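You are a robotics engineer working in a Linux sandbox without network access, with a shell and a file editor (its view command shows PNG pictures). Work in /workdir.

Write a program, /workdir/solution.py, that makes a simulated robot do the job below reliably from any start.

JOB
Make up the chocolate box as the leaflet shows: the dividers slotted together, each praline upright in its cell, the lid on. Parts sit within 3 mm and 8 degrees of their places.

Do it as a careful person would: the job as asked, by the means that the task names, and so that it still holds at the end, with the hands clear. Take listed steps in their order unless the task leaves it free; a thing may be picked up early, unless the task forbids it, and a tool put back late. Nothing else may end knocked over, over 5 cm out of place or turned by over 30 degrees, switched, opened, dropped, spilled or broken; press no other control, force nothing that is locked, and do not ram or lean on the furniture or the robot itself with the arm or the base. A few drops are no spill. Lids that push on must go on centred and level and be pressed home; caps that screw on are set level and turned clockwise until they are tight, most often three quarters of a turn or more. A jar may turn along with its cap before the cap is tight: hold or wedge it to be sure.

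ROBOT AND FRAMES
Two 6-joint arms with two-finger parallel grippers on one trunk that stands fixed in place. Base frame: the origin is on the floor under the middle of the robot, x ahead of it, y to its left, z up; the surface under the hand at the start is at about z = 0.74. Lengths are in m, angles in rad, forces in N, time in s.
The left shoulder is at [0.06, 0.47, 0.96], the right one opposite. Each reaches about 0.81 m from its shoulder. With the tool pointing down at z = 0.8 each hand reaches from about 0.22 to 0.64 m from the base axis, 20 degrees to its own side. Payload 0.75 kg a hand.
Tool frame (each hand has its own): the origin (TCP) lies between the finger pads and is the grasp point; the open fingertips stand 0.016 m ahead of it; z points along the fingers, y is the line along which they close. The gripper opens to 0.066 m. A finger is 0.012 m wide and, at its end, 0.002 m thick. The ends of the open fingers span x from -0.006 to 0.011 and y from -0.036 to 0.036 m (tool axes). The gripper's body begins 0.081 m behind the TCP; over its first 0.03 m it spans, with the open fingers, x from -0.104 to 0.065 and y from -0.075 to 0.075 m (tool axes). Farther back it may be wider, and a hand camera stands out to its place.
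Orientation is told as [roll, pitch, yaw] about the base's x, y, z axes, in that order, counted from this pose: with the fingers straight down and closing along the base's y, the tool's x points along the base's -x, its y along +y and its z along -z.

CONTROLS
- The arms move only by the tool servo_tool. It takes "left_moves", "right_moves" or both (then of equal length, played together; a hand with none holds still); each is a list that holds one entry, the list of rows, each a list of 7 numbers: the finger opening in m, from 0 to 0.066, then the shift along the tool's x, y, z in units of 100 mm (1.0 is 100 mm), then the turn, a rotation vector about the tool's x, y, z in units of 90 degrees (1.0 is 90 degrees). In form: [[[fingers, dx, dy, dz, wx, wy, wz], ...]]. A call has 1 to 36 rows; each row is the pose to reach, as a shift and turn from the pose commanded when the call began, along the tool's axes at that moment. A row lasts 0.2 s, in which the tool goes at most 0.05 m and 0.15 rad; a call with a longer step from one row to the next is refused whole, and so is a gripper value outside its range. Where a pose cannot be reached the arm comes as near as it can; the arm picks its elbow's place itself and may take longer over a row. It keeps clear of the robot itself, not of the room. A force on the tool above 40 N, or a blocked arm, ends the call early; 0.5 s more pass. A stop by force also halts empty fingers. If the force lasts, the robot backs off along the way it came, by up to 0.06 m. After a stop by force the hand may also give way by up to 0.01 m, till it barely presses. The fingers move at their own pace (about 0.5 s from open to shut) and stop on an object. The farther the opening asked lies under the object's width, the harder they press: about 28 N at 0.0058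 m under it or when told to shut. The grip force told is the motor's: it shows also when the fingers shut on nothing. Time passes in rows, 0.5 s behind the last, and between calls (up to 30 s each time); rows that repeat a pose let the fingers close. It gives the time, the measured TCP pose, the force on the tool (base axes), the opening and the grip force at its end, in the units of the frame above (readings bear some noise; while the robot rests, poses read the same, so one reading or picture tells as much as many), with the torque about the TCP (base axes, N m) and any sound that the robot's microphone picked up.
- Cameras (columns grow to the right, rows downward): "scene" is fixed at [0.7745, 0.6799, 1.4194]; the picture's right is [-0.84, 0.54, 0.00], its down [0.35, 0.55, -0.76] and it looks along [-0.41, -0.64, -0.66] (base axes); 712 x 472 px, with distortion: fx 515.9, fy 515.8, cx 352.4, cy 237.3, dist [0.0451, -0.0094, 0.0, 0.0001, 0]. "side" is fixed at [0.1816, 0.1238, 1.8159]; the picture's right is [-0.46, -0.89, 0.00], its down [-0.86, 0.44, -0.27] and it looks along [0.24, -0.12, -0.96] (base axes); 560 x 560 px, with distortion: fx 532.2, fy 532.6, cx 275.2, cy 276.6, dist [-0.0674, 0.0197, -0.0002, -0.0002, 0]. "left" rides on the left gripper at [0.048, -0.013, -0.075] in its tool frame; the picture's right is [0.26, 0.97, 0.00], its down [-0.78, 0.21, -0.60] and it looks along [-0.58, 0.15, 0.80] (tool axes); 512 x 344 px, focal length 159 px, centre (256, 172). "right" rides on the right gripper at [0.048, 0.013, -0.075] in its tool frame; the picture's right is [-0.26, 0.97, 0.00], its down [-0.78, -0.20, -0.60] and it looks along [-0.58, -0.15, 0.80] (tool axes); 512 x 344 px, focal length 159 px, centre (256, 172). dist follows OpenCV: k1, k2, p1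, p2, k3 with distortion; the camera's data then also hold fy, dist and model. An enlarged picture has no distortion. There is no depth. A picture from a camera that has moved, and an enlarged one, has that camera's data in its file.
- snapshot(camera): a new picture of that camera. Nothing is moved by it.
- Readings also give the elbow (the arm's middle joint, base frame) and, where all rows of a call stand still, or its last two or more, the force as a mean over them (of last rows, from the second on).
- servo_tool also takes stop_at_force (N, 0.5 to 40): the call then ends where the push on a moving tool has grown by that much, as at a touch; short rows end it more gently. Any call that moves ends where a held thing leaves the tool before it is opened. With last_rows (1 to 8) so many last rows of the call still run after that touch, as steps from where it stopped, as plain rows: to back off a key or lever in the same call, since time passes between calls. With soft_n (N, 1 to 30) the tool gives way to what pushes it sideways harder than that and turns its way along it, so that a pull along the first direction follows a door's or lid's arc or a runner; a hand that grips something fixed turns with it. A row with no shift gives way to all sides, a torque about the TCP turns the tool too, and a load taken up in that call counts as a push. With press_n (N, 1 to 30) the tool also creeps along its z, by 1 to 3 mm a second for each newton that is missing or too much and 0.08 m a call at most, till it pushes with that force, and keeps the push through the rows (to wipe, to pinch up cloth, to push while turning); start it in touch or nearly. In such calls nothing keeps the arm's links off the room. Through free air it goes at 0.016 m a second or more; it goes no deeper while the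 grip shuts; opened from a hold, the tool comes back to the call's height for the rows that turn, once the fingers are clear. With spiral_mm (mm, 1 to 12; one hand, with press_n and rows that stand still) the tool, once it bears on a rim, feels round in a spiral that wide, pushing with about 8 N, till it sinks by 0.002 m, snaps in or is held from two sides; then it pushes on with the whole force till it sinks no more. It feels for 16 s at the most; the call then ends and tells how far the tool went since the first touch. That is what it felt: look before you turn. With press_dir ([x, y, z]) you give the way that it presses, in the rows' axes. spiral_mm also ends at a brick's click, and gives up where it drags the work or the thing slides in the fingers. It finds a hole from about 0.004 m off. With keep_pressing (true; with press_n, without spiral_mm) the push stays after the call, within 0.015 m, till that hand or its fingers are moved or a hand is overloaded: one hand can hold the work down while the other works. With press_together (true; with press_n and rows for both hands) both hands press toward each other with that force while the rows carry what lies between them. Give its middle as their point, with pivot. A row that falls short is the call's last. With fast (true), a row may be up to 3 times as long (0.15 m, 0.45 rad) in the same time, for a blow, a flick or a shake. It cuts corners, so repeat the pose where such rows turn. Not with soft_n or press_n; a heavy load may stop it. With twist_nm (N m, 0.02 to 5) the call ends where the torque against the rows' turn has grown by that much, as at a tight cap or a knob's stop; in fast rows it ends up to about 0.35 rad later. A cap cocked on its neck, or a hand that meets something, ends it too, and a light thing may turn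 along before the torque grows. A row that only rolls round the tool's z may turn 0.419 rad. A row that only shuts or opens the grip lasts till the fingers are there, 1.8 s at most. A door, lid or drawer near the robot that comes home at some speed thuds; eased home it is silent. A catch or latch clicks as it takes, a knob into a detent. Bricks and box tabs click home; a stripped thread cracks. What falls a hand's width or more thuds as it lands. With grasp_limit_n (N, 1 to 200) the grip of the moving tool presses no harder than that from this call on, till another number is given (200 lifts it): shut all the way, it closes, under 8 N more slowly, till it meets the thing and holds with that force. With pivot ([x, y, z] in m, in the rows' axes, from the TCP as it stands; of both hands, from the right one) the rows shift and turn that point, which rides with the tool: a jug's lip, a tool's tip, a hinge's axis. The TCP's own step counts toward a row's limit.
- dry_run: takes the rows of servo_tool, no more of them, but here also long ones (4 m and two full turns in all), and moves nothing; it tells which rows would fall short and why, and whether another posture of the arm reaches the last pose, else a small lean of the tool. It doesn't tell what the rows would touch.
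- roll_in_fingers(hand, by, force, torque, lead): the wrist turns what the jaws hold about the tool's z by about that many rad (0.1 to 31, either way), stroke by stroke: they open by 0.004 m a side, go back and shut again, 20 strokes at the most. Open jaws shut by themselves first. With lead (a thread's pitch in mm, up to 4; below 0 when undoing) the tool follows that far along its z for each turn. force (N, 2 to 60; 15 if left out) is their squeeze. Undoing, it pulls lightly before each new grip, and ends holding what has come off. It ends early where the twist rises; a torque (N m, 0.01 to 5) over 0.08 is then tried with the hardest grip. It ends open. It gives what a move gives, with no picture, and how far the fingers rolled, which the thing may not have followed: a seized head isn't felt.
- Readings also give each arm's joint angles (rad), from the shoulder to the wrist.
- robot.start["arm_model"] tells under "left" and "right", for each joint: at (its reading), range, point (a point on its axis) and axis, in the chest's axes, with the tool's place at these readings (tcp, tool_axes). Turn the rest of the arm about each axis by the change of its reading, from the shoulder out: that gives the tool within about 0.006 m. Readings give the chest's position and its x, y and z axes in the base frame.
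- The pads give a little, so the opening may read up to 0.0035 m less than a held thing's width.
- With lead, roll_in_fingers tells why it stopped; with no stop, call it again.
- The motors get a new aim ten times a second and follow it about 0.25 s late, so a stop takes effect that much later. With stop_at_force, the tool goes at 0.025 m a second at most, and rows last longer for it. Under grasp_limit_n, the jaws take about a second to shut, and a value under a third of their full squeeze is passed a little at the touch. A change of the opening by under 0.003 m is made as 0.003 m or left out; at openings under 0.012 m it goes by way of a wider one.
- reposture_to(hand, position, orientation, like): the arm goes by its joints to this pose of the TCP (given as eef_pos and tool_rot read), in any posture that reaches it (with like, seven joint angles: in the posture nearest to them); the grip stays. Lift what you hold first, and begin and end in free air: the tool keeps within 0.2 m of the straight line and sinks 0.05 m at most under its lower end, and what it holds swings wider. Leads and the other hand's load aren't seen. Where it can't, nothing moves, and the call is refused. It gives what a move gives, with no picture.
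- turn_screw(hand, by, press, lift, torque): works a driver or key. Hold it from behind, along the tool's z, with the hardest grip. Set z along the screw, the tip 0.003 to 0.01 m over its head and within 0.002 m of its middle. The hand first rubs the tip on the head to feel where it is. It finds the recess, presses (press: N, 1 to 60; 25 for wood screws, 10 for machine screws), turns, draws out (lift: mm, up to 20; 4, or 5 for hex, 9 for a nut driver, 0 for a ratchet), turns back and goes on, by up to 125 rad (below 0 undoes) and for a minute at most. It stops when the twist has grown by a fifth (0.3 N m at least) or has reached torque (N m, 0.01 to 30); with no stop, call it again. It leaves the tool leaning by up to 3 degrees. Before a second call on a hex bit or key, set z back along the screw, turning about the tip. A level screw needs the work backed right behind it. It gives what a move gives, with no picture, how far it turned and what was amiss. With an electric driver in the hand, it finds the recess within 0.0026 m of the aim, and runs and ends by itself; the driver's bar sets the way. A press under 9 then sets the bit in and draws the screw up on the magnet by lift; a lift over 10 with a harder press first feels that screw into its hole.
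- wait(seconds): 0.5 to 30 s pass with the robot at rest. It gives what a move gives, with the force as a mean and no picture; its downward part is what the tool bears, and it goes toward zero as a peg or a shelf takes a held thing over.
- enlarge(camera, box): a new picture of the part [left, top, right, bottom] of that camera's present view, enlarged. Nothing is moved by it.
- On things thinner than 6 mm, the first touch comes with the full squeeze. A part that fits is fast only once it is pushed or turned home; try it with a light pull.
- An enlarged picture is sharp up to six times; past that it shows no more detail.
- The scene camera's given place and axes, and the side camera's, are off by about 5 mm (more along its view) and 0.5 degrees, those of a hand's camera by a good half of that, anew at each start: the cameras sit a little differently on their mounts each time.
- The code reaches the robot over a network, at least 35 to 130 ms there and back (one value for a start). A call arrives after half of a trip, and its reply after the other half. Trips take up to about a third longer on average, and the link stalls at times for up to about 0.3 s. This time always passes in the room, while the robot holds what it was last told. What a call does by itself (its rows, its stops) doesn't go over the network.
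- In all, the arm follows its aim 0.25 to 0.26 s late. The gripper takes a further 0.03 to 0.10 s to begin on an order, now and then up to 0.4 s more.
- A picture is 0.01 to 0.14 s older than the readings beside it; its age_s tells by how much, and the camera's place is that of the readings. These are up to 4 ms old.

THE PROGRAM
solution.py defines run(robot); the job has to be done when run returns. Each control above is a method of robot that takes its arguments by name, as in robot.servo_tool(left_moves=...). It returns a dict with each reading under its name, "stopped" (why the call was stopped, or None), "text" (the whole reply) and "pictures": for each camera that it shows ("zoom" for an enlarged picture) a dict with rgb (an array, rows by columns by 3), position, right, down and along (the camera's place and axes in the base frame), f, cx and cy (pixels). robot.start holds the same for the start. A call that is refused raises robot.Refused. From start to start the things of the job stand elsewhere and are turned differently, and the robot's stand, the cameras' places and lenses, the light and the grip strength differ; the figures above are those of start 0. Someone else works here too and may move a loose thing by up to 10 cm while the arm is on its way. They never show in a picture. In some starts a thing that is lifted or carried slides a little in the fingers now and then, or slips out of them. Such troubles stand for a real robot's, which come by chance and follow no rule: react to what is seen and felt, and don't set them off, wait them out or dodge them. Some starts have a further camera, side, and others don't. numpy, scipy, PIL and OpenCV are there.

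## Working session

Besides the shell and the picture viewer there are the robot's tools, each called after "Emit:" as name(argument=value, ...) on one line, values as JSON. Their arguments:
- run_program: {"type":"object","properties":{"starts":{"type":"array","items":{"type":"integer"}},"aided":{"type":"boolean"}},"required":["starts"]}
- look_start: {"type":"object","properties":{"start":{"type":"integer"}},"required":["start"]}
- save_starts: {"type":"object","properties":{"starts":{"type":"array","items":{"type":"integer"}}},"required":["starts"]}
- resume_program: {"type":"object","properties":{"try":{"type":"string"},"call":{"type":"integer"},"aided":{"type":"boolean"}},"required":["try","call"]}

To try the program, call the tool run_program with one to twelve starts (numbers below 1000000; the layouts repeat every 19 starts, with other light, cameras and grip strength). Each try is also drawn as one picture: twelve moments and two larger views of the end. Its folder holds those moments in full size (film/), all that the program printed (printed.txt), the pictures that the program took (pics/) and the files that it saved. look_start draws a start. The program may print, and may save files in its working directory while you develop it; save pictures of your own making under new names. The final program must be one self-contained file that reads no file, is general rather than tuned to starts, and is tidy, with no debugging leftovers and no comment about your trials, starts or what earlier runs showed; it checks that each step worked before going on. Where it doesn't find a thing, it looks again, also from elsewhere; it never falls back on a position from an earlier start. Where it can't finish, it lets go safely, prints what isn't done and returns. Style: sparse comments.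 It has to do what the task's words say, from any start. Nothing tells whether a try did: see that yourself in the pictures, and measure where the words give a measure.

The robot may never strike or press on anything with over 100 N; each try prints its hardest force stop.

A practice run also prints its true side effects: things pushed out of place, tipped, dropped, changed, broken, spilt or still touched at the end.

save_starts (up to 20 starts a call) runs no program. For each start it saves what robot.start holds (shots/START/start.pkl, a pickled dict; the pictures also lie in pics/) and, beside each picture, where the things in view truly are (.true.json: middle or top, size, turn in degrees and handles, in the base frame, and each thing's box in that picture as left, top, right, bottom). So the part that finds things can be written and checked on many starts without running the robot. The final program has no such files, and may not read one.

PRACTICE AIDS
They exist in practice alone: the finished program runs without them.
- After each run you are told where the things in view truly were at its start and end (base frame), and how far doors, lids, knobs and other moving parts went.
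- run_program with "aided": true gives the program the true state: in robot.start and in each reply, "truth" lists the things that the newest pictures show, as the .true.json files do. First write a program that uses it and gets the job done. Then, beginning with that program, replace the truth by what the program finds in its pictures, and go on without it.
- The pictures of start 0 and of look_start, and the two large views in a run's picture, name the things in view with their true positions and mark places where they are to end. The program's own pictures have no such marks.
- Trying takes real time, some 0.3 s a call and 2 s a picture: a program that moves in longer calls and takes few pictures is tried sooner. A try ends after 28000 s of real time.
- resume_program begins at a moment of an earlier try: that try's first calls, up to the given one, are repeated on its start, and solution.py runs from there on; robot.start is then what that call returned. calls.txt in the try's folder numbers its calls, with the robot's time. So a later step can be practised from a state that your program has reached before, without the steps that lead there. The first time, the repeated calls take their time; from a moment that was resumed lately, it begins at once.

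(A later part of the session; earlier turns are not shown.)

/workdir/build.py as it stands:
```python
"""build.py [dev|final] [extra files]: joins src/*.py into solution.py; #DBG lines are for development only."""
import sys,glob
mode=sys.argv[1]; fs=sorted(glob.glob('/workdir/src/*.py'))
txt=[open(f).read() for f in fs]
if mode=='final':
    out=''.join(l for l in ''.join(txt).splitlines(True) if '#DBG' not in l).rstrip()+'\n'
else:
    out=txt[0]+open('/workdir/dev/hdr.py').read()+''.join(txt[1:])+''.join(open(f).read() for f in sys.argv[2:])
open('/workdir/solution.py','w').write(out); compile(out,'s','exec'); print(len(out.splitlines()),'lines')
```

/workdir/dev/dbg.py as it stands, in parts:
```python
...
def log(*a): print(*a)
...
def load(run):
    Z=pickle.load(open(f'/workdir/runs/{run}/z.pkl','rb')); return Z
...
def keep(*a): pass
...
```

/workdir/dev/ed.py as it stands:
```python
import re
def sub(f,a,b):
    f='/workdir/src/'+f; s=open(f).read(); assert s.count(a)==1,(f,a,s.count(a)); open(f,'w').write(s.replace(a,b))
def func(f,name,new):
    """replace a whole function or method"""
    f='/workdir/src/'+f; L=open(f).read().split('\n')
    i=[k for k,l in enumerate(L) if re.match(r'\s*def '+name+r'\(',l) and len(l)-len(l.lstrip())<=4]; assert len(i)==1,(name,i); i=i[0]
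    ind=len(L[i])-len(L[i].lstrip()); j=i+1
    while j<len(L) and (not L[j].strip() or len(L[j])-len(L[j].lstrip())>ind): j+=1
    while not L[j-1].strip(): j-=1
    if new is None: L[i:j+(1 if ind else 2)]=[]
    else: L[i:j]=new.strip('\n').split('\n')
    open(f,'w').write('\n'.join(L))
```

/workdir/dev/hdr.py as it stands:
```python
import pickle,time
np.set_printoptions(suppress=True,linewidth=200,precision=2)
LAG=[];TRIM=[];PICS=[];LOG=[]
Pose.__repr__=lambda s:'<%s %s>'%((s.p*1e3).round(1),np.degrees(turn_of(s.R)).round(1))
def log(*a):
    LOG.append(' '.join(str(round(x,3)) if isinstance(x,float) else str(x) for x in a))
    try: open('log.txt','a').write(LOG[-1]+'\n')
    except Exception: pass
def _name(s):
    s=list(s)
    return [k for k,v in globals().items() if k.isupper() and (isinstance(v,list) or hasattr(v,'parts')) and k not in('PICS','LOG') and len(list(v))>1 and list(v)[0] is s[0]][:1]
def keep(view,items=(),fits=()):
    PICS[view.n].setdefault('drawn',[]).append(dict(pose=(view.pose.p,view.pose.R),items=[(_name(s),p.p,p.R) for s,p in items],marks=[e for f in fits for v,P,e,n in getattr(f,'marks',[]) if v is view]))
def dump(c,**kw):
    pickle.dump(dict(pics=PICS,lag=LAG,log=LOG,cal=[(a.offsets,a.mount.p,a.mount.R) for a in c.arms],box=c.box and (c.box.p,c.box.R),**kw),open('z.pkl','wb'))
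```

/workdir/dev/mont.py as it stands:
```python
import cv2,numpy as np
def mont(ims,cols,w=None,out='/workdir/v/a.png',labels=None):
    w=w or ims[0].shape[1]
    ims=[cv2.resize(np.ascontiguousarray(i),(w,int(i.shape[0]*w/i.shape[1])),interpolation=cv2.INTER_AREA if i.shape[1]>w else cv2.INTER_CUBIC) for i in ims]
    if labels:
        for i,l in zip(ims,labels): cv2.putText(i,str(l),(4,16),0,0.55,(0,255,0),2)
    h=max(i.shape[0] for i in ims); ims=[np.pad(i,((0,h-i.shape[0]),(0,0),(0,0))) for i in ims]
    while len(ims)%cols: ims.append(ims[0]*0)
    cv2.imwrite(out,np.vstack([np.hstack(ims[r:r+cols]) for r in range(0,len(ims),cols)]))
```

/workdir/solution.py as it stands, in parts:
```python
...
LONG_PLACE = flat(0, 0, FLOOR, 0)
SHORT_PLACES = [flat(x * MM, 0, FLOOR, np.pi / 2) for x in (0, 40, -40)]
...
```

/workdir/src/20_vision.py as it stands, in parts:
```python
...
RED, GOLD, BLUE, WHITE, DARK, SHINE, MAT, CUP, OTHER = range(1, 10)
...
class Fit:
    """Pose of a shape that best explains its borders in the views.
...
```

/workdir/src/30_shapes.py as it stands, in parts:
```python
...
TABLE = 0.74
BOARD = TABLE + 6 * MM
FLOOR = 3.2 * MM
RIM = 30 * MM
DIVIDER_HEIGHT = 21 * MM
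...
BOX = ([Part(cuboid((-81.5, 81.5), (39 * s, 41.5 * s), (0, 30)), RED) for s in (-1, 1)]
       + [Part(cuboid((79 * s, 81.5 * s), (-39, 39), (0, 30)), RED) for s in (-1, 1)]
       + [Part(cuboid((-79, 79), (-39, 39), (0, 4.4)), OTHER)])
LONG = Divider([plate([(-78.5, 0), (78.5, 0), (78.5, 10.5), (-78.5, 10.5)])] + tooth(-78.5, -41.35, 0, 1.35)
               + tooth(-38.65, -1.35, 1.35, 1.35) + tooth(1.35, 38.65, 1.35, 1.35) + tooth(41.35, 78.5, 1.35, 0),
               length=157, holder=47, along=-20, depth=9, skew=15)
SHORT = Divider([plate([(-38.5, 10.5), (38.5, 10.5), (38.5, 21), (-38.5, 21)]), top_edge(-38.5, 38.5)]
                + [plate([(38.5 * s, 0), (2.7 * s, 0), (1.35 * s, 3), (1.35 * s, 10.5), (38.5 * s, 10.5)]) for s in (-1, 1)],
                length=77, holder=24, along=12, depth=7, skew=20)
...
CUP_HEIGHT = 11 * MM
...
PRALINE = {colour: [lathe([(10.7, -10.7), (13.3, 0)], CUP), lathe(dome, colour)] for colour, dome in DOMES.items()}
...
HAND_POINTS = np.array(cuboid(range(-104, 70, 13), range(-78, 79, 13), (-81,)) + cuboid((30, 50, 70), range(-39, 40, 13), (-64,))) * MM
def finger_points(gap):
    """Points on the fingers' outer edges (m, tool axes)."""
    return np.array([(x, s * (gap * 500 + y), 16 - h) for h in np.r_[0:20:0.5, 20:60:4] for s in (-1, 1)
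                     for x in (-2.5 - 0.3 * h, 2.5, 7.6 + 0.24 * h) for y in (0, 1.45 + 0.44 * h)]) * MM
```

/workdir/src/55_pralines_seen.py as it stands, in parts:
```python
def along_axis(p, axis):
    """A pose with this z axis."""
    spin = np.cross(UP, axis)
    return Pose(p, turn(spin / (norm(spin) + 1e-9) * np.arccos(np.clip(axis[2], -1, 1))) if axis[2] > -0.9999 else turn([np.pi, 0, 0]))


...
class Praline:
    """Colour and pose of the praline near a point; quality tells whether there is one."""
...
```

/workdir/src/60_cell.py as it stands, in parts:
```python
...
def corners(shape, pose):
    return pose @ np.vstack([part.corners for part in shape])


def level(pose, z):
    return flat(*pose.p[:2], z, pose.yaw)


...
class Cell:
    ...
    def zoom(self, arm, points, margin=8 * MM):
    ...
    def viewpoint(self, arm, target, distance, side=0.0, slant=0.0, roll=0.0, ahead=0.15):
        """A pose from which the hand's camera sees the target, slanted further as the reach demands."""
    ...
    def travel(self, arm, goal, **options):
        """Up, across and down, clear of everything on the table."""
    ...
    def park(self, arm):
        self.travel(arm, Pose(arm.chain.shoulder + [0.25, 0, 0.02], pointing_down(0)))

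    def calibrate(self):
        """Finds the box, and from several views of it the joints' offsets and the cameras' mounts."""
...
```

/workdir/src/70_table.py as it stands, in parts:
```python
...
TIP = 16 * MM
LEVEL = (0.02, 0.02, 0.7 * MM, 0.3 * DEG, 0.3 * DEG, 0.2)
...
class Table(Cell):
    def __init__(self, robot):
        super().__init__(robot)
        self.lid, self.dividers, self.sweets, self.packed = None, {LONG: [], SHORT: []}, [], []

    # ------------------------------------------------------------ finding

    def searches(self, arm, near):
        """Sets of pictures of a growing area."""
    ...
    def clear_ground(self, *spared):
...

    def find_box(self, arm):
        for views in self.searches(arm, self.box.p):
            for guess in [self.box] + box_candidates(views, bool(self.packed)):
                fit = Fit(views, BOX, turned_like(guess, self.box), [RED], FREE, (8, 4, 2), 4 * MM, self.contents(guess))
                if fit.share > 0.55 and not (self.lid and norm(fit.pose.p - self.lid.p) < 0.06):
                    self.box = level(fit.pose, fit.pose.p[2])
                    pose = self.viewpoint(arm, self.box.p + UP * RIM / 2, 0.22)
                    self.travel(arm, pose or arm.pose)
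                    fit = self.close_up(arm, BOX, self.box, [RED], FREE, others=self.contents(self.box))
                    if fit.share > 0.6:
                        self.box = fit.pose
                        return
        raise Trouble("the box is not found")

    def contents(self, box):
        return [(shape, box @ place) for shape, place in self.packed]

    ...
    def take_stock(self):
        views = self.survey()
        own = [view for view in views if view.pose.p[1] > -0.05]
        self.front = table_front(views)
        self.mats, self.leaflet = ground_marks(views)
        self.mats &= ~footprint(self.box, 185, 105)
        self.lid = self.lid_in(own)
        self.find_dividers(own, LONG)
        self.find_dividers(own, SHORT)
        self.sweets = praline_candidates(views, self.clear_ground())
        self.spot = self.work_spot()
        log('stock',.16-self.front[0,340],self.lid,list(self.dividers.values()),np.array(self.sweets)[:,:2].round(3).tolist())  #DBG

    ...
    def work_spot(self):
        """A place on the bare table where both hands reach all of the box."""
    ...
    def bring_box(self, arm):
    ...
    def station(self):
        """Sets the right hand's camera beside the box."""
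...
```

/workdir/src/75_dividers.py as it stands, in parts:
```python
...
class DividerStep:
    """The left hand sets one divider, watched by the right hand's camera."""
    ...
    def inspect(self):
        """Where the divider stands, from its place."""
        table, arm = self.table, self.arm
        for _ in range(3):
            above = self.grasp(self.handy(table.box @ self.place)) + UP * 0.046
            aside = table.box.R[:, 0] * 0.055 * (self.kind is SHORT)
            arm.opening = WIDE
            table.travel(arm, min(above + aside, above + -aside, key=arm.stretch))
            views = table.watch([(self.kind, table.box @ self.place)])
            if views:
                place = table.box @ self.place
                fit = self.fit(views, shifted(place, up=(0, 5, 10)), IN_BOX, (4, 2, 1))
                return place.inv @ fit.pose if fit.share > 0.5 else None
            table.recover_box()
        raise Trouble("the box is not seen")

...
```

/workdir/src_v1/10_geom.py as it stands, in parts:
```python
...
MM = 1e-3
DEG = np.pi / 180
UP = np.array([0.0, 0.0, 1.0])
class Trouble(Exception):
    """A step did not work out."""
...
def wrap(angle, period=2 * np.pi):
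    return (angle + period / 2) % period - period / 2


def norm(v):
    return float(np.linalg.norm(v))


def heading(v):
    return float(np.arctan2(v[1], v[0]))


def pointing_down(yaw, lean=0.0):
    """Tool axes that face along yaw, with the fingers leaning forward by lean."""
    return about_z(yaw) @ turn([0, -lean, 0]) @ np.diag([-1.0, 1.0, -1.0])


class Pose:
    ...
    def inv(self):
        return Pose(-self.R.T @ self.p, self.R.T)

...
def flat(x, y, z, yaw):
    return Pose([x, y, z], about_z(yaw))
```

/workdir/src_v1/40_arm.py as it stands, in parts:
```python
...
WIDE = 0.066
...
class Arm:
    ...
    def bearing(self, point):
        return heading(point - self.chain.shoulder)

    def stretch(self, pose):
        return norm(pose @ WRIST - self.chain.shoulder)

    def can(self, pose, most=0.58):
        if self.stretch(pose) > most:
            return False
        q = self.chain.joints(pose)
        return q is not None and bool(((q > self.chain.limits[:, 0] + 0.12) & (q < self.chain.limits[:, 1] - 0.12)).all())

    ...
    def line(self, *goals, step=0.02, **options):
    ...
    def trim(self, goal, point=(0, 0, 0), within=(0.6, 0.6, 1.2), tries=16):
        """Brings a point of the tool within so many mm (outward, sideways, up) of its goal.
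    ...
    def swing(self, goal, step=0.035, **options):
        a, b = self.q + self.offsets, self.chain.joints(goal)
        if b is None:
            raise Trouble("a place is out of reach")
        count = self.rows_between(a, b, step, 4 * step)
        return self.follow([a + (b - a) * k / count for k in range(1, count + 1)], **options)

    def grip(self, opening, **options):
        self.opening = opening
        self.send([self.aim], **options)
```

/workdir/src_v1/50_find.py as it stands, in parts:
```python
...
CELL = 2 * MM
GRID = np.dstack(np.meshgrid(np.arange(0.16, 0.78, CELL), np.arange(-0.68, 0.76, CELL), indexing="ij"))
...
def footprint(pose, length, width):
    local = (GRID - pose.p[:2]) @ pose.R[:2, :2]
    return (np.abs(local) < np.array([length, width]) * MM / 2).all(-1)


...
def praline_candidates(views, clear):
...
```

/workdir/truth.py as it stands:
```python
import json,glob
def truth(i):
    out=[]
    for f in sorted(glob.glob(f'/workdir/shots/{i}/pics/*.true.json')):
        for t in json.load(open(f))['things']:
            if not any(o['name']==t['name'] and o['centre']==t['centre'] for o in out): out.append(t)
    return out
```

```bash
cd /workdir; cat > src/80_pralines.py <<'E'
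# ---------------------------------------------------------------- pralines

FAR_ROW, NEAR_ROW = (RED, GOLD, BLUE, WHITE), (BLUE, WHITE, GOLD, RED)
GENTLE = 4
PAD = np.array([2.5 * MM, 0, TIP])
YAWS = np.arange(0, 360, 7.5) * DEG


def around(centre, R, depth):
    """Tool pose whose fingertips reach depth past the centre."""
    return Pose(centre - R @ (PAD - [0, 0, depth]), R)


def cell_clearance(place, points):
    """How far the lowest of these points (box axes) stays above the walls and dividers round a cell."""
    inside = (np.abs(points[:, :2] - place.p[:2]) < 18.7 * MM).all(1)
    over_wall = (np.abs(points[:, :2]) > [78.7 * MM, 38.7 * MM]).any(1)
    return (points[:, 2] - np.where(inside, FLOOR, np.where(over_wall, RIM, FLOOR + DIVIDER_HEIGHT))).min()


class PralineWork:
    """The right hand finds the pralines, stands fallen ones up and sets them in their cells."""

    def __init__(self, table):
        self.table, self.arm = table, table.right
        self.loose = []

    # ------------------------------------------------------------ looking

    def examine(self, point):
        table, arm = self.table, self.arm
        poses = [table.viewpoint(arm, point, 0.17, side, slant) for side, slant in ((0, 0), (0.8, 0.4), (-0.8, 0.4), (0.4, 0.4), (-0.4, 0.4), (0, 0.5))]
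        poses = [pose for pose in poses if pose and table.clearance(pose, WIDE) > 0.02]
        pairs = [(a, b) for k, a in enumerate(poses) for b in poses[k + 1:]]
        if not pairs:
            return None
        arm.opening, views = WIDE, []
        for pose in max(pairs, key=lambda pair: min(norm((pair[0] @ arm.mount).p - (pair[1] @ arm.mount).p), 0.11)):
            table.travel(arm, pose)
            views.append(table.zoom(arm, [point], 0.03))
        sweet = Praline(views, point)
        log('examine',[v.n for v in views],(point*1e3).round(),sweet.colour,sweet.pose.p*1e3,round(sweet.pose.tilt/DEG),round(sweet.quality,2),round(sweet.fit.share,2)); [keep(v,[(PRALINE[sweet.colour],sweet.pose)],[sweet.fit]) for v in views]  #DBG
        return sweet if sweet.quality > 0.45 and sweet.fit.share > 0.25 and abs(sweet.pose.p[2] - TABLE - 0.014) < 0.012 else None

    def note(self, sweet):
        if sweet and all(norm(sweet.pose.p - other.pose.p) > 0.015 for other in self.loose):
            self.loose.append(sweet)
        self.table.sweets = [each.pose.p for each in self.loose]

    def forget(self, sweet):
        self.loose.remove(sweet)
        self.note(None)

    def collect(self, points):
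        missing = 8 - sum(shape in PRALINE.values() for shape, _ in self.table.packed)
        for point in points:
            if len(self.loose) < missing and all(norm((point - sweet.pose.p)[:2]) > 0.018 for sweet in self.loose):
                self.note(self.examine(point))
        return len(self.loose) >= missing

    def search(self, near=None):
        table, arm = self.table, self.arm
        arm.opening = WIDE
        for views in table.searches(arm, arm.chain.shoulder * [1, 1, 0] + [0.38, 0.25, TABLE] if near is None else near):
            if self.collect(praline_candidates(views, table.clear_ground())):
                return

    # ------------------------------------------------------------ taking

    def take(self, sweet, R, depth):
        """Gives the praline's pose in the hand, or None where it was missed."""
        table, arm = self.table, self.arm
        centre, back = sweet.pose.p, -R[:, 2]
        self.forget(sweet)
        arm.opening = 0.05
        table.travel(arm, around(centre, R, depth) + back * 0.035)
        view = table.zoom(arm, [centre], 0.028)
        seen = Praline([view], centre, [sweet.colour], [sweet.pose.R[:, 2]], 2 * MM)
        log('take',view.n,(seen.pose.p-centre)*1e3,round(seen.pose.tilt/DEG),round(seen.quality,2),round(seen.fit.share,2)); keep(view,[(PRALINE[sweet.colour],seen.pose)],[seen.fit])  #DBG
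        if seen.quality > 0.4:
            goal = around(seen.pose.p, R, depth)
            arm.opening = 0.038
            arm.line(goal + back * 0.02, goal, step=0.008)
            arm.trim(goal, PAD, (1.2, 1.2, 1), 8)
            arm.grip(0, grasp_limit_n=GENTLE)
            held = arm.pose.inv @ Pose(seen.pose.p, sweet.pose.R)
            log('  gripped',sweet.colour,round(arm.gap*1e3,1),held.p*1e3,arm.reply['right_grip_force'])  #DBG
            if self.holds():
                arm.line(arm.pose + UP * 0.012, arm.pose + UP * 0.045, step=0.012)
            if self.holds():
                return Pose(held.p * [1, 0, 1], held.R)
            arm.grip(0.038)
        self.search(centre)
        return None

    def holds(self):
        return 0.015 < self.arm.gap < 0.031

    def carry(self, goal):
        arm = self.arm
        height = max(arm.pose.p[2], goal.p[2])
        arm.line(arm.pose + UP * (height - arm.pose.p[2]))
        arm.swing(goal + UP * (height - goal.p[2]), step=0.025)
        arm.line(goal)
        log('  carried',round(arm.gap*1e3,1))  #DBG
        return self.holds()

    def can_work(self, tool, gap, spared=None):
        arm = self.arm
        return (self.table.clearance(tool, gap, spared) > 1.5 * MM and arm.can(tool, 0.59)
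                and arm.can(tool + UP * 0.045, 0.59) and arm.can(tool + tool.R[:, 2] * -0.035, 0.59))

    def awkwardness(self, tool):
        arm = self.arm
        return (max(arm.stretch(tool) - 0.55, 0) / 0.025) ** 2 + 0.3 * wrap(heading(tool.R[:, 1]) - np.pi / 2 - arm.bearing(tool.p)) ** 2

    # ------------------------------------------------------------ standing up

    def stand_up(self, sweet):
        """Sets a praline down on a free spot, as near to upright as one turn of the wrist allows."""
        arm, axis, options = self.arm, sweet.pose.R[:, 2], []
        for yaw in YAWS:
            for lean in np.arange(-40, 51, 10) * DEG:
                R = pointing_down(yaw, lean)
                tool = around(sweet.pose.p, R, 4 * MM)
                for end in np.arange(-40, 46, 5) * DEG:
                    left = np.arccos(np.clip((pointing_down(yaw, end) @ R.T @ axis)[2], -1, 1))
                    cost = 8 * left + 6 * (R[:, 1] @ axis) ** 2 + self.awkwardness(tool) + lean ** 2 + end ** 2
                    options.append((cost, yaw, lean, end))
        checked = {}
        for _, yaw, lean, end in sorted(options):
            R = pointing_down(yaw, lean)
            if (yaw, lean) not in checked:
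                checked[yaw, lean] = self.can_work(around(sweet.pose.p, R, 4 * MM), 0.04, sweet.pose.p)
            if checked[yaw, lean] and end not in checked:
                checked[end] = self.free_spot(sweet, end)
            if checked[yaw, lean] and checked[end]:
                break
        else:
            raise Trouble("a praline is out of reach")
        centre, end_axes = checked[end]
        log('stand_up',round(sweet.pose.tilt/DEG),(np.array([yaw,lean,end,heading(end_axes[:,1])-np.pi/2])/DEG).round(),centre*1e3)  #DBG
        held = self.take(sweet, R, 4 * MM)
        if held is None:
            return
        lower = -corners(PRALINE[sweet.colour], Pose(R=end_axes @ held.R))[:, 2].min()
        tool = Pose(centre + UP * (lower + 2 * MM) - end_axes @ held.p, end_axes)
        if self.carry(tool + UP * 0.05):
            arm.line(tool, step=0.008)
            arm.trim(tool, PAD, (9, 9, 1.5), 4)
            arm.grip(0.04)
            arm.line(arm.pose + end_axes[:, 2] * -0.035)
        before = len(self.loose)
        self.note(self.examine(centre + UP * CUP_HEIGHT))
        if len(self.loose) == before:
            self.search(centre)

    def free_spot(self, sweet, lean):
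        """A point on level ground with room round it, and tool axes with this lean that reach it."""
        table, arm = self.table, self.arm
        ground = table.heights(sweet.pose.p)
        uneven = (cv2.morphologyEx(ground, cv2.MORPH_GRADIENT, np.ones((3, 3))) > 0) | (ground > BOARD + MM) | (table.front < 0.02)
        room = cv2.distanceTransform((~uneven).astype(np.uint8), cv2.DIST_L2, 3) * CELL
        value = np.minimum(room, 0.07) - 2 * (np.linalg.norm(GRID - arm.chain.shoulder[:2], axis=-1) - 0.43) ** 2 - 0.02 * np.abs(GRID[..., 1] + 0.25)
        for _ in range(6):
            at = np.unravel_index(value.argmax(), value.shape)
            value[np.linalg.norm(GRID - GRID[at], axis=-1) < 0.05] = -9
            point = np.r_[GRID[at], ground[at]]
            tools = [around(point + UP * 0.014, pointing_down(yaw, lean), 4 * MM) for yaw in YAWS[::2]]
            for tool in sorted(tools, key=self.awkwardness)[:12]:
                if self.can_work(tool, 0.04, sweet.pose.p):
                    return point, tool.R
        return None

    # ------------------------------------------------------------ packing

    def cells(self):
        """Colours and places in the leaflet's order, as seen from the robot."""
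        box = self.table.box
        leftward = 1 if box.R[1, 0] > 0 else -1
        return [(colour, Pose([leftward * (0.06 - 0.04 * k), leftward * side * 0.02, FLOOR + CUP_HEIGHT]))
                for side, row in ((-1, FAR_ROW), (1, NEAR_ROW)) for k, colour in enumerate(row)]

    def lowering(self, place, R, held_at):
        """The tool as low over a cell as the slightly opened fingers may go, and the praline's fall from there."""
        box = self.table.box
        tool = Pose(box @ place.p - R @ held_at, R)
        fall = max(0.5 * MM, 0.5 * MM - cell_clearance(place, (box.inv @ tool) @ finger_points(0.0285)))
        return tool + UP * fall, fall

    def plan(self, sweet, place, depth):
        """Tool axes for taking and for setting down, with the same lean."""
        options = []
        for lean in np.arange(0, 41, 5) * DEG:
            ends = []
            for yaw in self.table.box.yaw + YAWS[::2]:
                tool, fall = self.lowering(place, pointing_down(yaw, lean), PAD - [0, 0, depth])
                ends.append((self.awkwardness(tool) + fall / (2 * MM), tool))
            starts = [around(sweet.pose.p, pointing_down(yaw, lean), depth) for yaw in YAWS[::2]]
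            end = next((each for each in sorted(ends, key=lambda each: each[0])[:8] if self.arm.can(each[1], 0.595)), None)
            start = next((tool for tool in sorted(starts, key=self.awkwardness)[:14] if self.can_work(tool, 0.04, sweet.pose.p)), None)
            if start and end:
                options.append((end[0] + 0.5 * self.awkwardness(start) + 5 * lean ** 2, start.R, end[1].R))
        return min(options, key=lambda option: option[0], default=None)

    def see_box(self, things=()):
        table = self.table
        view = table.zoom(self.arm, corners(BOX, table.box))
        fit = Fit([view], BOX, level(table.box, TABLE), [RED], LEVEL, (8, 4, 2, 1), others=table.contents(table.box) + list(things))
        log('  box',view.n,fit.pose,round(fit.share,2),fit.count); keep(view,[(BOX,fit.pose)],[fit])  #DBG
        if fit.share > 0.5:
            table.box = fit.pose
        return fit.share > 0.5

    def pack(self, colour, place):
        table, arm = self.table, self.arm
        for _ in range(12):
            fitting = [sweet for sweet in self.loose if sweet.colour == colour and sweet.pose.tilt < 14 * DEG]
            tipped = [sweet for sweet in self.loose if sweet.pose.tilt >= 14 * DEG]
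            if not fitting:
                self.stand_up(tipped[0]) if tipped else self.search()
                continue
            sweet = min(fitting, key=lambda each: norm(each.pose.p - arm.chain.shoulder))
            sweet.pose = Pose(sweet.pose.p)
            depth = DEPTH[len(table.packed) % len(DEPTH)] * MM
            plan = self.plan(sweet, place, depth)
            if plan is None or plan[0] > 12 and norm(sweet.pose.p - arm.chain.shoulder) > 0.65:
                self.stand_up(sweet)
                continue
            log('PACK',colour,place.p*1e3,round(plan[0],1),[(np.array([heading(R[:,1])-np.pi/2-table.box.yaw,np.arccos(-R[2,2])])/DEG).round() for R in plan[1:]],depth)  #DBG
            held = self.take(sweet, plan[1], depth)
            if held and self.put(colour, place, plan[2], held):
                table.packed.append((PRALINE[colour], place))
                return
        raise Trouble("a praline could not be set in its cell")

    def put(self, colour, place, R, held):
        table, arm = self.table, self.arm
        if not self.carry(Pose(table.box @ place.p + UP * 0.045 - R @ held.p, R)):
            self.search(arm.pose.p * [1, 1, 0] + UP * TABLE)
            return False
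        if not self.see_box([(PRALINE[colour], arm.pose @ held)]):
            raise Trouble("the box is not seen")
        guess = arm.pose @ held
        view = table.zoom(arm, [guess.p], 0.012)
        fit = Fit([view], PRALINE[colour], along_axis(guess.p, guess.R[:, 2]), [CUP, colour], (1.5 * MM,) * 3 + (0.06, 0.06, 1e-3), (2.5, 1.5, 1))
        log('  in hand',view.n,held.p*1e3,arm.pose.inv@fit.pose.p*1e3,round(fit.pose.tilt/DEG),round(fit.share,2)); keep(view,[(PRALINE[colour],fit.pose)],[fit])  #DBG
        at = arm.pose.inv @ fit.pose.p * [1, 0, 1] if fit.share > 0.4 else held.p
        tool, fall = self.lowering(place, R, at)
        arm.line(tool + UP * 0.012, step=0.008)
        arm.trim(tool + UP * 0.012, at, (1, 1, 2), 6)
        arm.line(tool + UP * MM, step=0.004)
        arm.trim(tool + UP * 0.7 * MM, at, (0.7, 0.7, 1), 10)
        log('  release',round(fall*1e3,1),(table.box.inv@(arm.pose@at)-place.p)*1e3,arm.force)  #DBG
        arm.grip(arm.gap + 0.0032)
        log('  opened',round(arm.gap*1e3,1),(table.box.inv@(arm.pose@at)-place.p)*1e3)  #DBG
        arm.line(arm.pose + UP * 0.02, step=0.007)
        arm.opening = WIDE
        arm.line(arm.pose + UP * 0.03)
        self.see_box()
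        view = table.zoom(arm, [table.box @ place.p], 0.02)
        fit = Fit([view], PRALINE[colour], table.box @ place, [CUP, colour], (4 * MM, 4 * MM, 0.5 * MM, 0.02, 0.02, 1e-3), (6, 3, 1.5, 1), others=[(BOX, table.box)] + table.contents(table.box))
        log('  LANDED',view.n,(table.box.inv@fit.pose.p-place.p)*1e3,round(fit.share,2)); keep(view,[(PRALINE[colour],fit.pose)],[fit])  #DBG
        return True


E
cd dev; python3 - <<'E'
from ed import *
sub('70_table.py','''    def find_box(self, arm):''','''    def heights(self, spared=None):
        """How high things stand on the table, but for the praline at spared."""
        heights = np.where(self.mats, BOARD, TABLE) + np.minimum(np.cumsum(self.leaflet, 0) * CELL * 2.2, 0.2)
        heights[~self.clear_ground() & (self.front > 0) & (GRID[..., 0] < 0.72) & ~self.leaflet & ~footprint(self.box, 190, 110)] = BOARD + 0.04
        heights[footprint(self.box, 169, 89)] = TABLE + RIM
        for point in self.sweets:
            if spared is None or norm(point - spared) > 0.012:
                heights[np.linalg.norm(GRID - point[:2], axis=-1) < 0.016] = point[2] + 0.013
        return heights.astype(np.float32)

    def clearance(self, tool, gap, spared=None):
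        key = (self.box, len(self.sweets), id(self.sweets), id(spared))
        if key != self.known_heights[0]:
            self.known_heights = key, self.heights(spared), self.sweets, spared
        points = tool @ np.vstack([finger_points(gap), HAND_POINTS])
        at = np.clip(np.round((points[:, :2] - GRID[0, 0]) / CELL).astype(int), 0, np.array(GRID.shape[:2]) - 1)
        return (points[:, 2] - self.known_heights[1][at[:, 0], at[:, 1]]).min()

    def find_box(self, arm):''')
sub('70_table.py',"{LONG: [], SHORT: []}, [], []\n","{LONG: [], SHORT: []}, [], []\n        self.known_heights = (None,)\n")
sub('70_table.py',"        self.spot = self.work_spot()\n","")
E
cat > x4.py <<'E'
DEPTH=[1.5,0,-1.5]
def run(robot):
    import traceback
    c=Table(robot)
    try:
        c.tag='cal'; c.calibrate()
        c.tag='survey'; c.take_stock()
        w=PralineWork(c); c.tag='exam'
        if not w.collect(list(c.sweets)): w.search()
        c.park(c.right); c.spot=c.work_spot()
        c.tag='box'; c.bring_box(c.left); c.park(c.left); c.station()
        c.tag='long'; DividerStep(c,LONG,LONG_PLACE).run()
        for p in SHORT_PLACES:
            c.tag='short'; log('SHORT'); DividerStep(c,SHORT,p).run()
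        c.park(c.left); c.tag='pral'
        for colour,place in w.cells(): w.pack(colour,place)
        c.park(c.right)
    except Exception: log(traceback.format_exc()); print(traceback.format_exc()[-200:])
    finally: dump(c)
E
cat > p3.py <<'E'
from dbg import *
DEPTH=[1.5]
class Rob: pass
def table_of(run):
    Z=load(run); st=int(run.split('start')[1]); r=Rob(); r.start=start(st%19); c=Table(r)
    for a,(o,p,R) in zip(c.arms,Z['cal']): a.offsets=o; a.mount=Pose(p,R)
    V=views(Z,'survey'); c.survey=lambda *a:V
    t=[t for t in truth(st%19) if t['name']=='chocolate box'][0]; c.box=flat(*t['centre'][:2],TABLE,t['yaw']*DEG)
    c.take_stock(); return c,Z,st
if __name__=='__main__':
  for run in sys.argv[1:]:
    c,Z,st=table_of(run); w=PralineWork(c)
    for t in truth(st%19):
        if 'praline' in t['name']:
            s=Rob(); s.colour=RED; s.pose=Pose(np.array(t['centre'])+[0,0,.001]); w.note(s)
    c.box=c.work_spot()
    for (col,place),s in zip(w.cells(),w.loose):
        t0=time.time(); p=w.plan(s,place,.0015)
        print(place.p*1e3,round(norm((s.pose.p-c.right.chain.shoulder)[:2]),2),p and (round(p[0],1),[(np.array([wrap(heading(R[:,1])-np.pi/2-c.box.yaw),np.arccos(-R[2,2])])/DEG).round() for R in p[1:]],round(w.lowering(place,p[2],PAD-[0,0,.0015])[1]*1e3,1)),round(time.time()-t0,1))
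    def tk(*a): return None
    w.take=tk
    for k,ax in enumerate(([1,0,0],[0,.7,-.7],[0,0,-1],[-.7,0,-.7])):
        s=w.loose[k]; s.pose=along_axis(s.pose.p,np.array(ax)/norm(ax)); t0=time.time(); w.stand_up(s); print(round(time.time()-t0,1))
E
python3 p3.py 009_start25 | grep -v '^div\|^stock'
```

```text
spot <[394.  86. 740.] [  0.   0. 150.]> 5.787265368948348
[ 60.  -20.   14.2] 0.56 (np.float64(7.4), [array([-120.,   30.]), array([-75.,  30.])], np.float64(11.0)) 0.2
[ 20.  -20.   14.2] 0.52 (np.float64(6.2), [array([-90.,  30.]), array([-90.,  30.])], np.float64(9.1)) 0.2
[-20.  -20.   14.2] 0.34 (np.float64(6.3), [array([-120.,   30.]), array([-90.,  30.])], np.float64(9.1)) 0.2
[-60.  -20.   14.2] 0.6 (np.float64(7.4), [array([-120.,   30.]), array([-105.,   30.])], np.float64(11.0)) 0.2
[60.  20.  14.2] 0.41 (np.float64(5.9), [array([-105.,   20.]), array([-75.,  20.])], np.float64(10.3)) 0.2
[20.  20.  14.2] 0.51 (np.float64(4.5), [array([-105.,   20.]), array([-90.,  20.])], np.float64(7.7)) 0.2
[-20.   20.   14.2] 0.68 (np.float64(6.3), [array([-120.,   30.]), array([-90.,  30.])], np.float64(9.1)) 0.2
[-60.   20.   14.2] 0.44 (np.float64(6.0), [array([-135.,   20.]), array([-105.,   20.])], np.float64(10.3)) 0.2
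stand_up 90 [ 0.  0. 45. 45.] [ 430. -246.  746.]
0.4
stand_up 135 [ 90. -10.  45.  45.] [ 430. -246.  746.]
0.4
stand_up 180 [ 38.  50. -40.   0.] [ 430. -246.  746.]
0.3
stand_up 135 [  0.  50. -40.   0.] [ 430. -246.  746.]
0.4
```

```bash
cd /workdir; python3 build.py dev dev/x4.py; python3 -c "import solution"
```

```text
1727 lines
```

Emit:
run_program(starts=[19,23,25,31,22,26], aided=true)

```text
start 19: the program ran to its end; ended at 718 s after 581 calls; force stops 0; side effects: none; picture: runs/016_start19/film.png
truly, at the start (base frame, m): chocolate box middle [0.457, 0.015, 0.755], turned -112.0 degrees; long divider middle [0.558, 0.287, 0.756], turned -102.0 degrees; short divider middle [0.507, 0.38, 0.756], turned -102.0 degrees; short divider middle [0.482, 0.263, 0.756], turned -102.0 degrees; short divider middle [0.416, 0.267, 0.756], turned -102.0 degrees; red praline middle [0.374, -0.179, 0.756], turned -118.0 degrees; gold praline middle [0.29, -0.151, 0.753], turned -178.0 degrees; blue praline middle [0.31, -0.217, 0.757], turned -153.0 degrees; white praline middle [0.507, -0.338, 0.756], turned 77.0 degrees; blue praline middle [0.583, -0.221, 0.757], turned -34.0 degrees; white praline middle [0.521, -0.279, 0.756], turned 93.0 degrees; gold praline middle [0.326, -0.328, 0.756], turned 179.0 degrees; red praline middle [0.418, -0.289, 0.756], turned 136.0 degrees; chocolate box lid middle [0.354, 0.351, 0.765], turned -102.0 degrees; chocolate box parts board middle [0.456, -0.265, 0.743], turned -77.0 degrees; chocolate box parts board middle [0.45, 0.331, 0.746], turned -102.0 degrees
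truly, at the end (base frame, m): chocolate box middle [0.309, 0.03, 0.755], turned -91.0 degrees; long divider middle [0.309, 0.029, 0.753], turned -91.0 degrees; short divider middle [0.309, 0.03, 0.754], turned -1.0 degrees; short divider middle [0.309, 0.07, 0.754], turned 179.0 degrees; short divider middle [0.308, -0.01, 0.754], turned 179.0 degrees; red praline middle [0.287, -0.03, 0.753], turned -120.0 degrees; gold praline middle [0.288, 0.009, 0.753], turned 74.0 degrees; blue praline middle [0.328, 0.01, 0.754], turned 161.0 degrees; white praline middle [0.328, -0.032, 0.753], turned 16.0 degrees; blue praline middle [0.29, 0.09, 0.754], turned 39.0 degrees; white praline middle [0.288, 0.05, 0.753], turned 74.0 degrees; gold praline middle [0.33, 0.05, 0.753], turned -168.0 degrees; red praline middle [0.328, 0.09, 0.753], turned 149.0 degrees; chocolate box lid middle [0.353, 0.352, 0.765], turned -102.0 degrees; chocolate box parts board middle [0.448, 0.331, 0.746], turned -102.0 degrees; chocolate box parts board middle [0.456, -0.265, 0.743], turned -77.0 degrees

start 23: the program ran to its end; ended at 802 s after 672 calls; force stops 0; side effects: none; picture: runs/016_start23/film.png
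truly, at the start (base frame, m): chocolate box middle [0.498, 0.15, 0.755], turned 138.0 degrees; long divider middle [0.539, 0.391, 0.756], turned -93.0 degrees; short divider middle [0.473, 0.474, 0.756], turned -93.0 degrees; short divider middle [0.467, 0.354, 0.756], turned -93.0 degrees; short divider middle [0.402, 0.348, 0.756], turned -93.0 degrees; red praline middle [0.33, -0.011, 0.756], turned 171.0 degrees; gold praline middle [0.404, -0.213, 0.756], turned -50.0 degrees; blue praline middle [0.594, -0.226, 0.757], turned 154.0 degrees; white praline middle [0.414, -0.277, 0.756], turned -54.0 degrees; blue praline middle [0.459, -0.21, 0.757], turned -151.0 degrees; white praline middle [0.39, -0.005, 0.756], turned 64.0 degrees; gold praline middle [0.595, -0.165, 0.756], turned 29.0 degrees; red praline middle [0.544, -0.14, 0.756], turned 108.0 degrees; chocolate box lid middle [0.363, 0.488, 0.765], turned -29.0 degrees; chocolate box parts board middle [0.459, -0.148, 0.743], turned -97.0 degrees; chocolate box parts board middle [0.425, 0.417, 0.746], turned -93.0 degrees
truly, at the end (base frame, m): chocolate box middle [0.38, 0.087, 0.755], turned 150.0 degrees; long divider middle [0.38, 0.087, 0.753], turned -31.0 degrees; short divider middle [0.379, 0.087, 0.753], turned -120.0 degrees; short divider middle [0.414, 0.066, 0.753], turned 59.0 degrees; short divider middle [0.345, 0.107, 0.753], turned 60.0 degrees; red praline middle [0.338, 0.133, 0.753], turned -175.0 degrees; gold praline middle [0.374, 0.115, 0.753], turned -19.0 degrees; blue praline middle [0.594, -0.226, 0.757], turned 154.0 degrees; white praline middle [0.414, -0.277, 0.756], turned -54.0 degrees; blue praline middle [0.409, 0.094, 0.754], turned -122.0 degrees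; white praline middle [0.39, -0.005, 0.756], turned 64.0 degrees; gold praline middle [0.595, -0.165, 0.756], turned 29.0 degrees; red praline middle [0.544, -0.14, 0.756], turned 108.0 degrees; chocolate box lid middle [0.368, 0.487, 0.765], turned -28.0 degrees; chocolate box parts board middle [0.459, -0.148, 0.743], turned -97.0 degrees; chocolate box parts board middle [0.433, 0.416, 0.746], turned -92.0 degrees
                   ~~~~~~^^^^^^^^^^^^^^
  File "solution.py", line 1677, in pack
    raise Trouble("a praline could not be set in its cell")
<run_path>.Trouble: a praline could not be set in its cell

start 25: the program ran to its end; ended at 665 s after 524 calls; force stops 0; side effects: none; picture: runs/016_start25/film.png
truly, at the start (base frame, m): chocolate box middle [0.502, 0.14, 0.755], turned -114.0 degrees; long divider middle [0.613, 0.37, 0.756], turned -90.0 degrees; short divider middle [0.543, 0.45, 0.756], turned -90.0 degrees; short divider middle [0.543, 0.33, 0.756], turned -90.0 degrees; short divider middle [0.478, 0.32, 0.756], turned -90.0 degrees; red praline middle [0.537, -0.17, 0.756], turned 89.0 degrees; gold praline middle [0.356, -0.039, 0.753], turned -109.0 degrees; blue praline middle [0.339, -0.269, 0.755], turned 108.0 degrees; white praline middle [0.6, -0.213, 0.756], turned -158.0 degrees; blue praline middle [0.362, -0.186, 0.757], turned -68.0 degrees; white praline middle [0.46, -0.158, 0.756], turned -105.0 degrees; gold praline middle [0.659, -0.154, 0.753], turned 170.0 degrees; red praline middle [0.483, -0.337, 0.754], turned -6.0 degrees; chocolate box lid middle [0.399, 0.379, 0.765], turned 91.0 degrees; chocolate box parts board middle [0.498, -0.19, 0.743], turned -90.0 degrees
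truly, at the end (base frame, m): chocolate box middle [0.405, 0.077, 0.755], turned -31.0 degrees; long divider middle [0.405, 0.077, 0.753], turned -31.0 degrees; short divider middle [0.405, 0.077, 0.754], turned 59.0 degrees; short divider middle [0.37, 0.098, 0.754], turned 56.0 degrees; short divider middle [0.439, 0.056, 0.754], turned 59.0 degrees; red praline middle [0.363, 0.125, 0.753], turned 130.0 degrees; gold praline middle [0.397, 0.106, 0.753], turned -131.0 degrees; blue praline middle [0.339, -0.269, 0.755], turned 108.0 degrees; white praline middle [0.6, -0.213, 0.756], turned -158.0 degrees; blue praline middle [0.362, -0.186, 0.757], turned -68.0 degrees; white praline middle [0.46, -0.158, 0.756], turned -105.0 degrees; gold praline middle [0.659, -0.154, 0.753], turned 170.0 degrees; red praline middle [0.43, -0.252, 0.756], turned -59.0 degrees; chocolate box lid middle [0.399, 0.38, 0.765], turned 90.0 degrees; chocolate box parts board middle [0.499, 0.39, 0.746], turned -90.0 degrees; chocolate box parts board middle [0.498, -0.19, 0.743], turned -90.0 degrees
 in travel
    arm.line(goal, **options)
    ~~~~~~~~^^^^^^^^^^^^^^^^^
  File "solution.py", line 553, in line
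    raise Trouble("a place is out of reach")
<run_path>.Trouble: a place is out of reach

start 31: the program ran to its end; ended at 756 s after 591 calls; force stops 1, the hardest at 40 N; side effects: none; picture: runs/016_start31/film.png
truly, at the start (base frame, m): chocolate box middle [0.456, 0.142, 0.755], turned 141.0 degrees; long divider middle [0.567, 0.371, 0.756], turned -90.0 degrees; short divider middle [0.497, 0.452, 0.756], turned -90.0 degrees; short divider middle [0.497, 0.332, 0.756], turned -90.0 degrees; short divider middle [0.431, 0.322, 0.756], turned -90.0 degrees; red praline middle [0.39, -0.164, 0.756], turned 112.0 degrees; gold praline middle [0.607, -0.147, 0.752], turned 84.0 degrees; blue praline middle [0.508, -0.042, 0.757], turned 135.0 degrees; white praline middle [0.409, -0.325, 0.752], turned -66.0 degrees; blue praline middle [0.394, -0.087, 0.757], turned -176.0 degrees; white praline middle [0.548, -0.233, 0.756], turned 88.0 degrees; gold praline middle [0.481, -0.282, 0.756], turned 4.0 degrees; red praline middle [0.531, -0.087, 0.756], turned 53.0 degrees; chocolate box lid middle [0.354, 0.393, 0.765], turned -90.0 degrees; chocolate box parts board middle [0.436, -0.155, 0.743], turned -92.0 degrees; chocolate box parts board middle [0.452, 0.392, 0.746], turned -90.0 degrees
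truly, at the end (base frame, m): chocolate box middle [0.355, 0.073, 0.755], turned 152.0 degrees; long divider middle [0.355, 0.074, 0.753], turned -28.0 degrees; short divider middle [0.355, 0.074, 0.754], turned 62.0 degrees; short divider middle [0.319, 0.093, 0.753], turned 67.0 degrees; short divider middle [0.39, 0.055, 0.753], turned 52.0 degrees; red praline middle [0.313, 0.12, 0.753], turned 144.0 degrees; gold praline middle [0.484, -0.37, 0.75], turned -179.0 degrees; blue praline middle [0.293, 0.084, 0.754], turned -178.0 degrees; white praline middle [0.409, -0.325, 0.752], turned -66.0 degrees; blue praline middle [0.383, 0.082, 0.754], turned -159.0 degrees; white praline middle [0.418, 0.065, 0.753], turned 104.0 degrees; gold praline middle [0.347, 0.1, 0.753], turned 35.0 degrees; red praline middle [0.531, -0.087, 0.756], turned 53.0 degrees; chocolate box lid middle [0.353, 0.393, 0.765], turned -90.0 degrees; chocolate box parts board middle [0.436, -0.155, 0.743], turned -92.0 degrees; chocolate box parts board middle [0.451, 0.392, 0.746], turned -91.0 degrees
                   ~~~~~~^^^^^^^^^^^^^^
  File "solution.py", line 1677, in pack
    raise Trouble("a praline could not be set in its cell")
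<run_path>.Trouble: a praline could not be set in its cell

start 22: the program ran to its end; ended at 807 s after 627 calls; force stops 0; side effects: none; picture: runs/016_start22/film.png
truly, at the start (base frame, m): chocolate box middle [0.515, 0.122, 0.755], turned 157.0 degrees; long divider middle [0.574, 0.383, 0.756], turned -86.0 degrees; short divider middle [0.498, 0.457, 0.756], turned -86.0 degrees; short divider middle [0.507, 0.338, 0.756], turned -86.0 degrees; short divider middle [0.443, 0.323, 0.756], turned -86.0 degrees; red praline middle [0.27, -0.236, 0.751], turned 93.0 degrees; gold praline middle [0.491, -0.261, 0.756], turned 99.0 degrees; blue praline middle [0.329, -0.06, 0.757], turned -133.0 degrees; white praline middle [0.466, -0.023, 0.75], turned -46.0 degrees; blue praline middle [0.56, -0.239, 0.757], turned 115.0 degrees; white praline middle [0.394, -0.108, 0.756], turned 106.0 degrees; gold praline middle [0.41, -0.236, 0.756], turned -143.0 degrees; red praline middle [0.367, -0.323, 0.756], turned 58.0 degrees; chocolate box lid middle [0.36, 0.387, 0.765], turned -86.0 degrees; chocolate box parts board middle [0.451, -0.198, 0.743], turned -95.0 degrees
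truly, at the end (base frame, m): chocolate box middle [0.358, 0.066, 0.755], turned 150.0 degrees; long divider middle [0.358, 0.067, 0.753], turned -30.0 degrees; short divider middle [0.359, 0.067, 0.754], turned 65.0 degrees; short divider middle [0.324, 0.087, 0.754], turned 67.0 degrees; short divider middle [0.393, 0.047, 0.753], turned 43.0 degrees; red praline middle [0.27, -0.236, 0.751], turned 93.0 degrees; gold praline middle [0.491, -0.261, 0.756], turned 99.0 degrees; blue praline middle [0.386, 0.073, 0.754], turned -133.0 degrees; white praline middle [0.479, -0.425, 0.752], turned -106.0 degrees; blue praline middle [0.297, 0.078, 0.754], turned 176.0 degrees; white praline middle [0.421, 0.052, 0.753], turned 106.0 degrees; gold praline middle [0.352, 0.094, 0.753], turned -112.0 degrees; red praline middle [0.315, 0.113, 0.753], turned 99.0 degrees; chocolate box lid middle [0.36, 0.387, 0.765], turned -86.0 degrees; chocolate box parts board middle [0.451, -0.198, 0.743], turned -95.0 degrees; chocolate box parts board middle [0.458, 0.394, 0.746], turned -86.0 degrees
                   ~~~~~~^^^^^^^^^^^^^^
  File "solution.py", line 1677, in pack
    raise Trouble("a praline could not be set in its cell")
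<run_path>.Trouble: a praline could not be set in its cell

start 26: the program ran to its end; ended at 1059 s after 800 calls; force stops 0; side effects: none; picture: runs/016_start26/film.png
truly, at the start (base frame, m): chocolate box middle [0.497, 0.159, 0.755], turned -170.0 degrees; long divider middle [0.563, 0.4, 0.756], turned -89.0 degrees; short divider middle [0.492, 0.48, 0.756], turned -89.0 degrees; short divider middle [0.493, 0.36, 0.756], turned -89.0 degrees; short divider middle [0.428, 0.349, 0.756], turned -89.0 degrees; red praline middle [0.461, -0.217, 0.756], turned -42.0 degrees; gold praline middle [0.275, -0.088, 0.752], turned 93.0 degrees; blue praline middle [0.625, -0.021, 0.75], turned -8.0 degrees; white praline middle [0.558, -0.093, 0.756], turned 44.0 degrees; blue praline middle [0.404, -0.15, 0.757], turned -157.0 degrees; white praline middle [0.518, -0.24, 0.756], turned -8.0 degrees; gold praline middle [0.303, -0.133, 0.756], turned -149.0 degrees; red praline middle [0.486, -0.09, 0.756], turned -13.0 degrees; chocolate box lid middle [0.323, 0.502, 0.764], turned 88.0 degrees; chocolate box parts board middle [0.45, -0.163, 0.743], turned -87.0 degrees; chocolate box parts board middle [0.448, 0.419, 0.746], turned -89.0 degrees
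truly, at the end (base frame, m): chocolate box middle [0.36, 0.069, 0.755], turned 151.0 degrees; long divider middle [0.359, 0.07, 0.753], turned -29.0 degrees; short divider middle [0.359, 0.07, 0.753], turned -121.0 degrees; short divider middle [0.394, 0.05, 0.754], turned 63.0 degrees; short divider middle [0.324, 0.09, 0.754], turned 72.0 degrees; red praline middle [0.318, 0.117, 0.753], turned 2.0 degrees; gold praline middle [0.275, -0.088, 0.752], turned 93.0 degrees; blue praline middle [0.625, -0.021, 0.75], turned -8.0 degrees; white praline middle [0.421, 0.059, 0.753], turned 61.0 degrees; blue praline middle [0.387, 0.077, 0.754], turned -140.0 degrees; white praline middle [0.378, -0.229, 0.756], turned -10.0 degrees; gold praline middle [0.352, 0.097, 0.753], turned -148.0 degrees; red praline middle [0.486, -0.09, 0.756], turned -13.0 degrees; chocolate box lid middle [0.315, 0.503, 0.764], turned 87.0 degrees; chocolate box parts board middle [0.439, 0.419, 0.746], turned -89.0 degrees
6, in view_of
    view.pose = arm.chain.pose(view.q + arm.offsets) @ arm.mount
                               ~~~~~~~^~~~~~~~~~~~~
TypeError: unsupported operand type(s) for +: 'NoneType' and 'float'
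```

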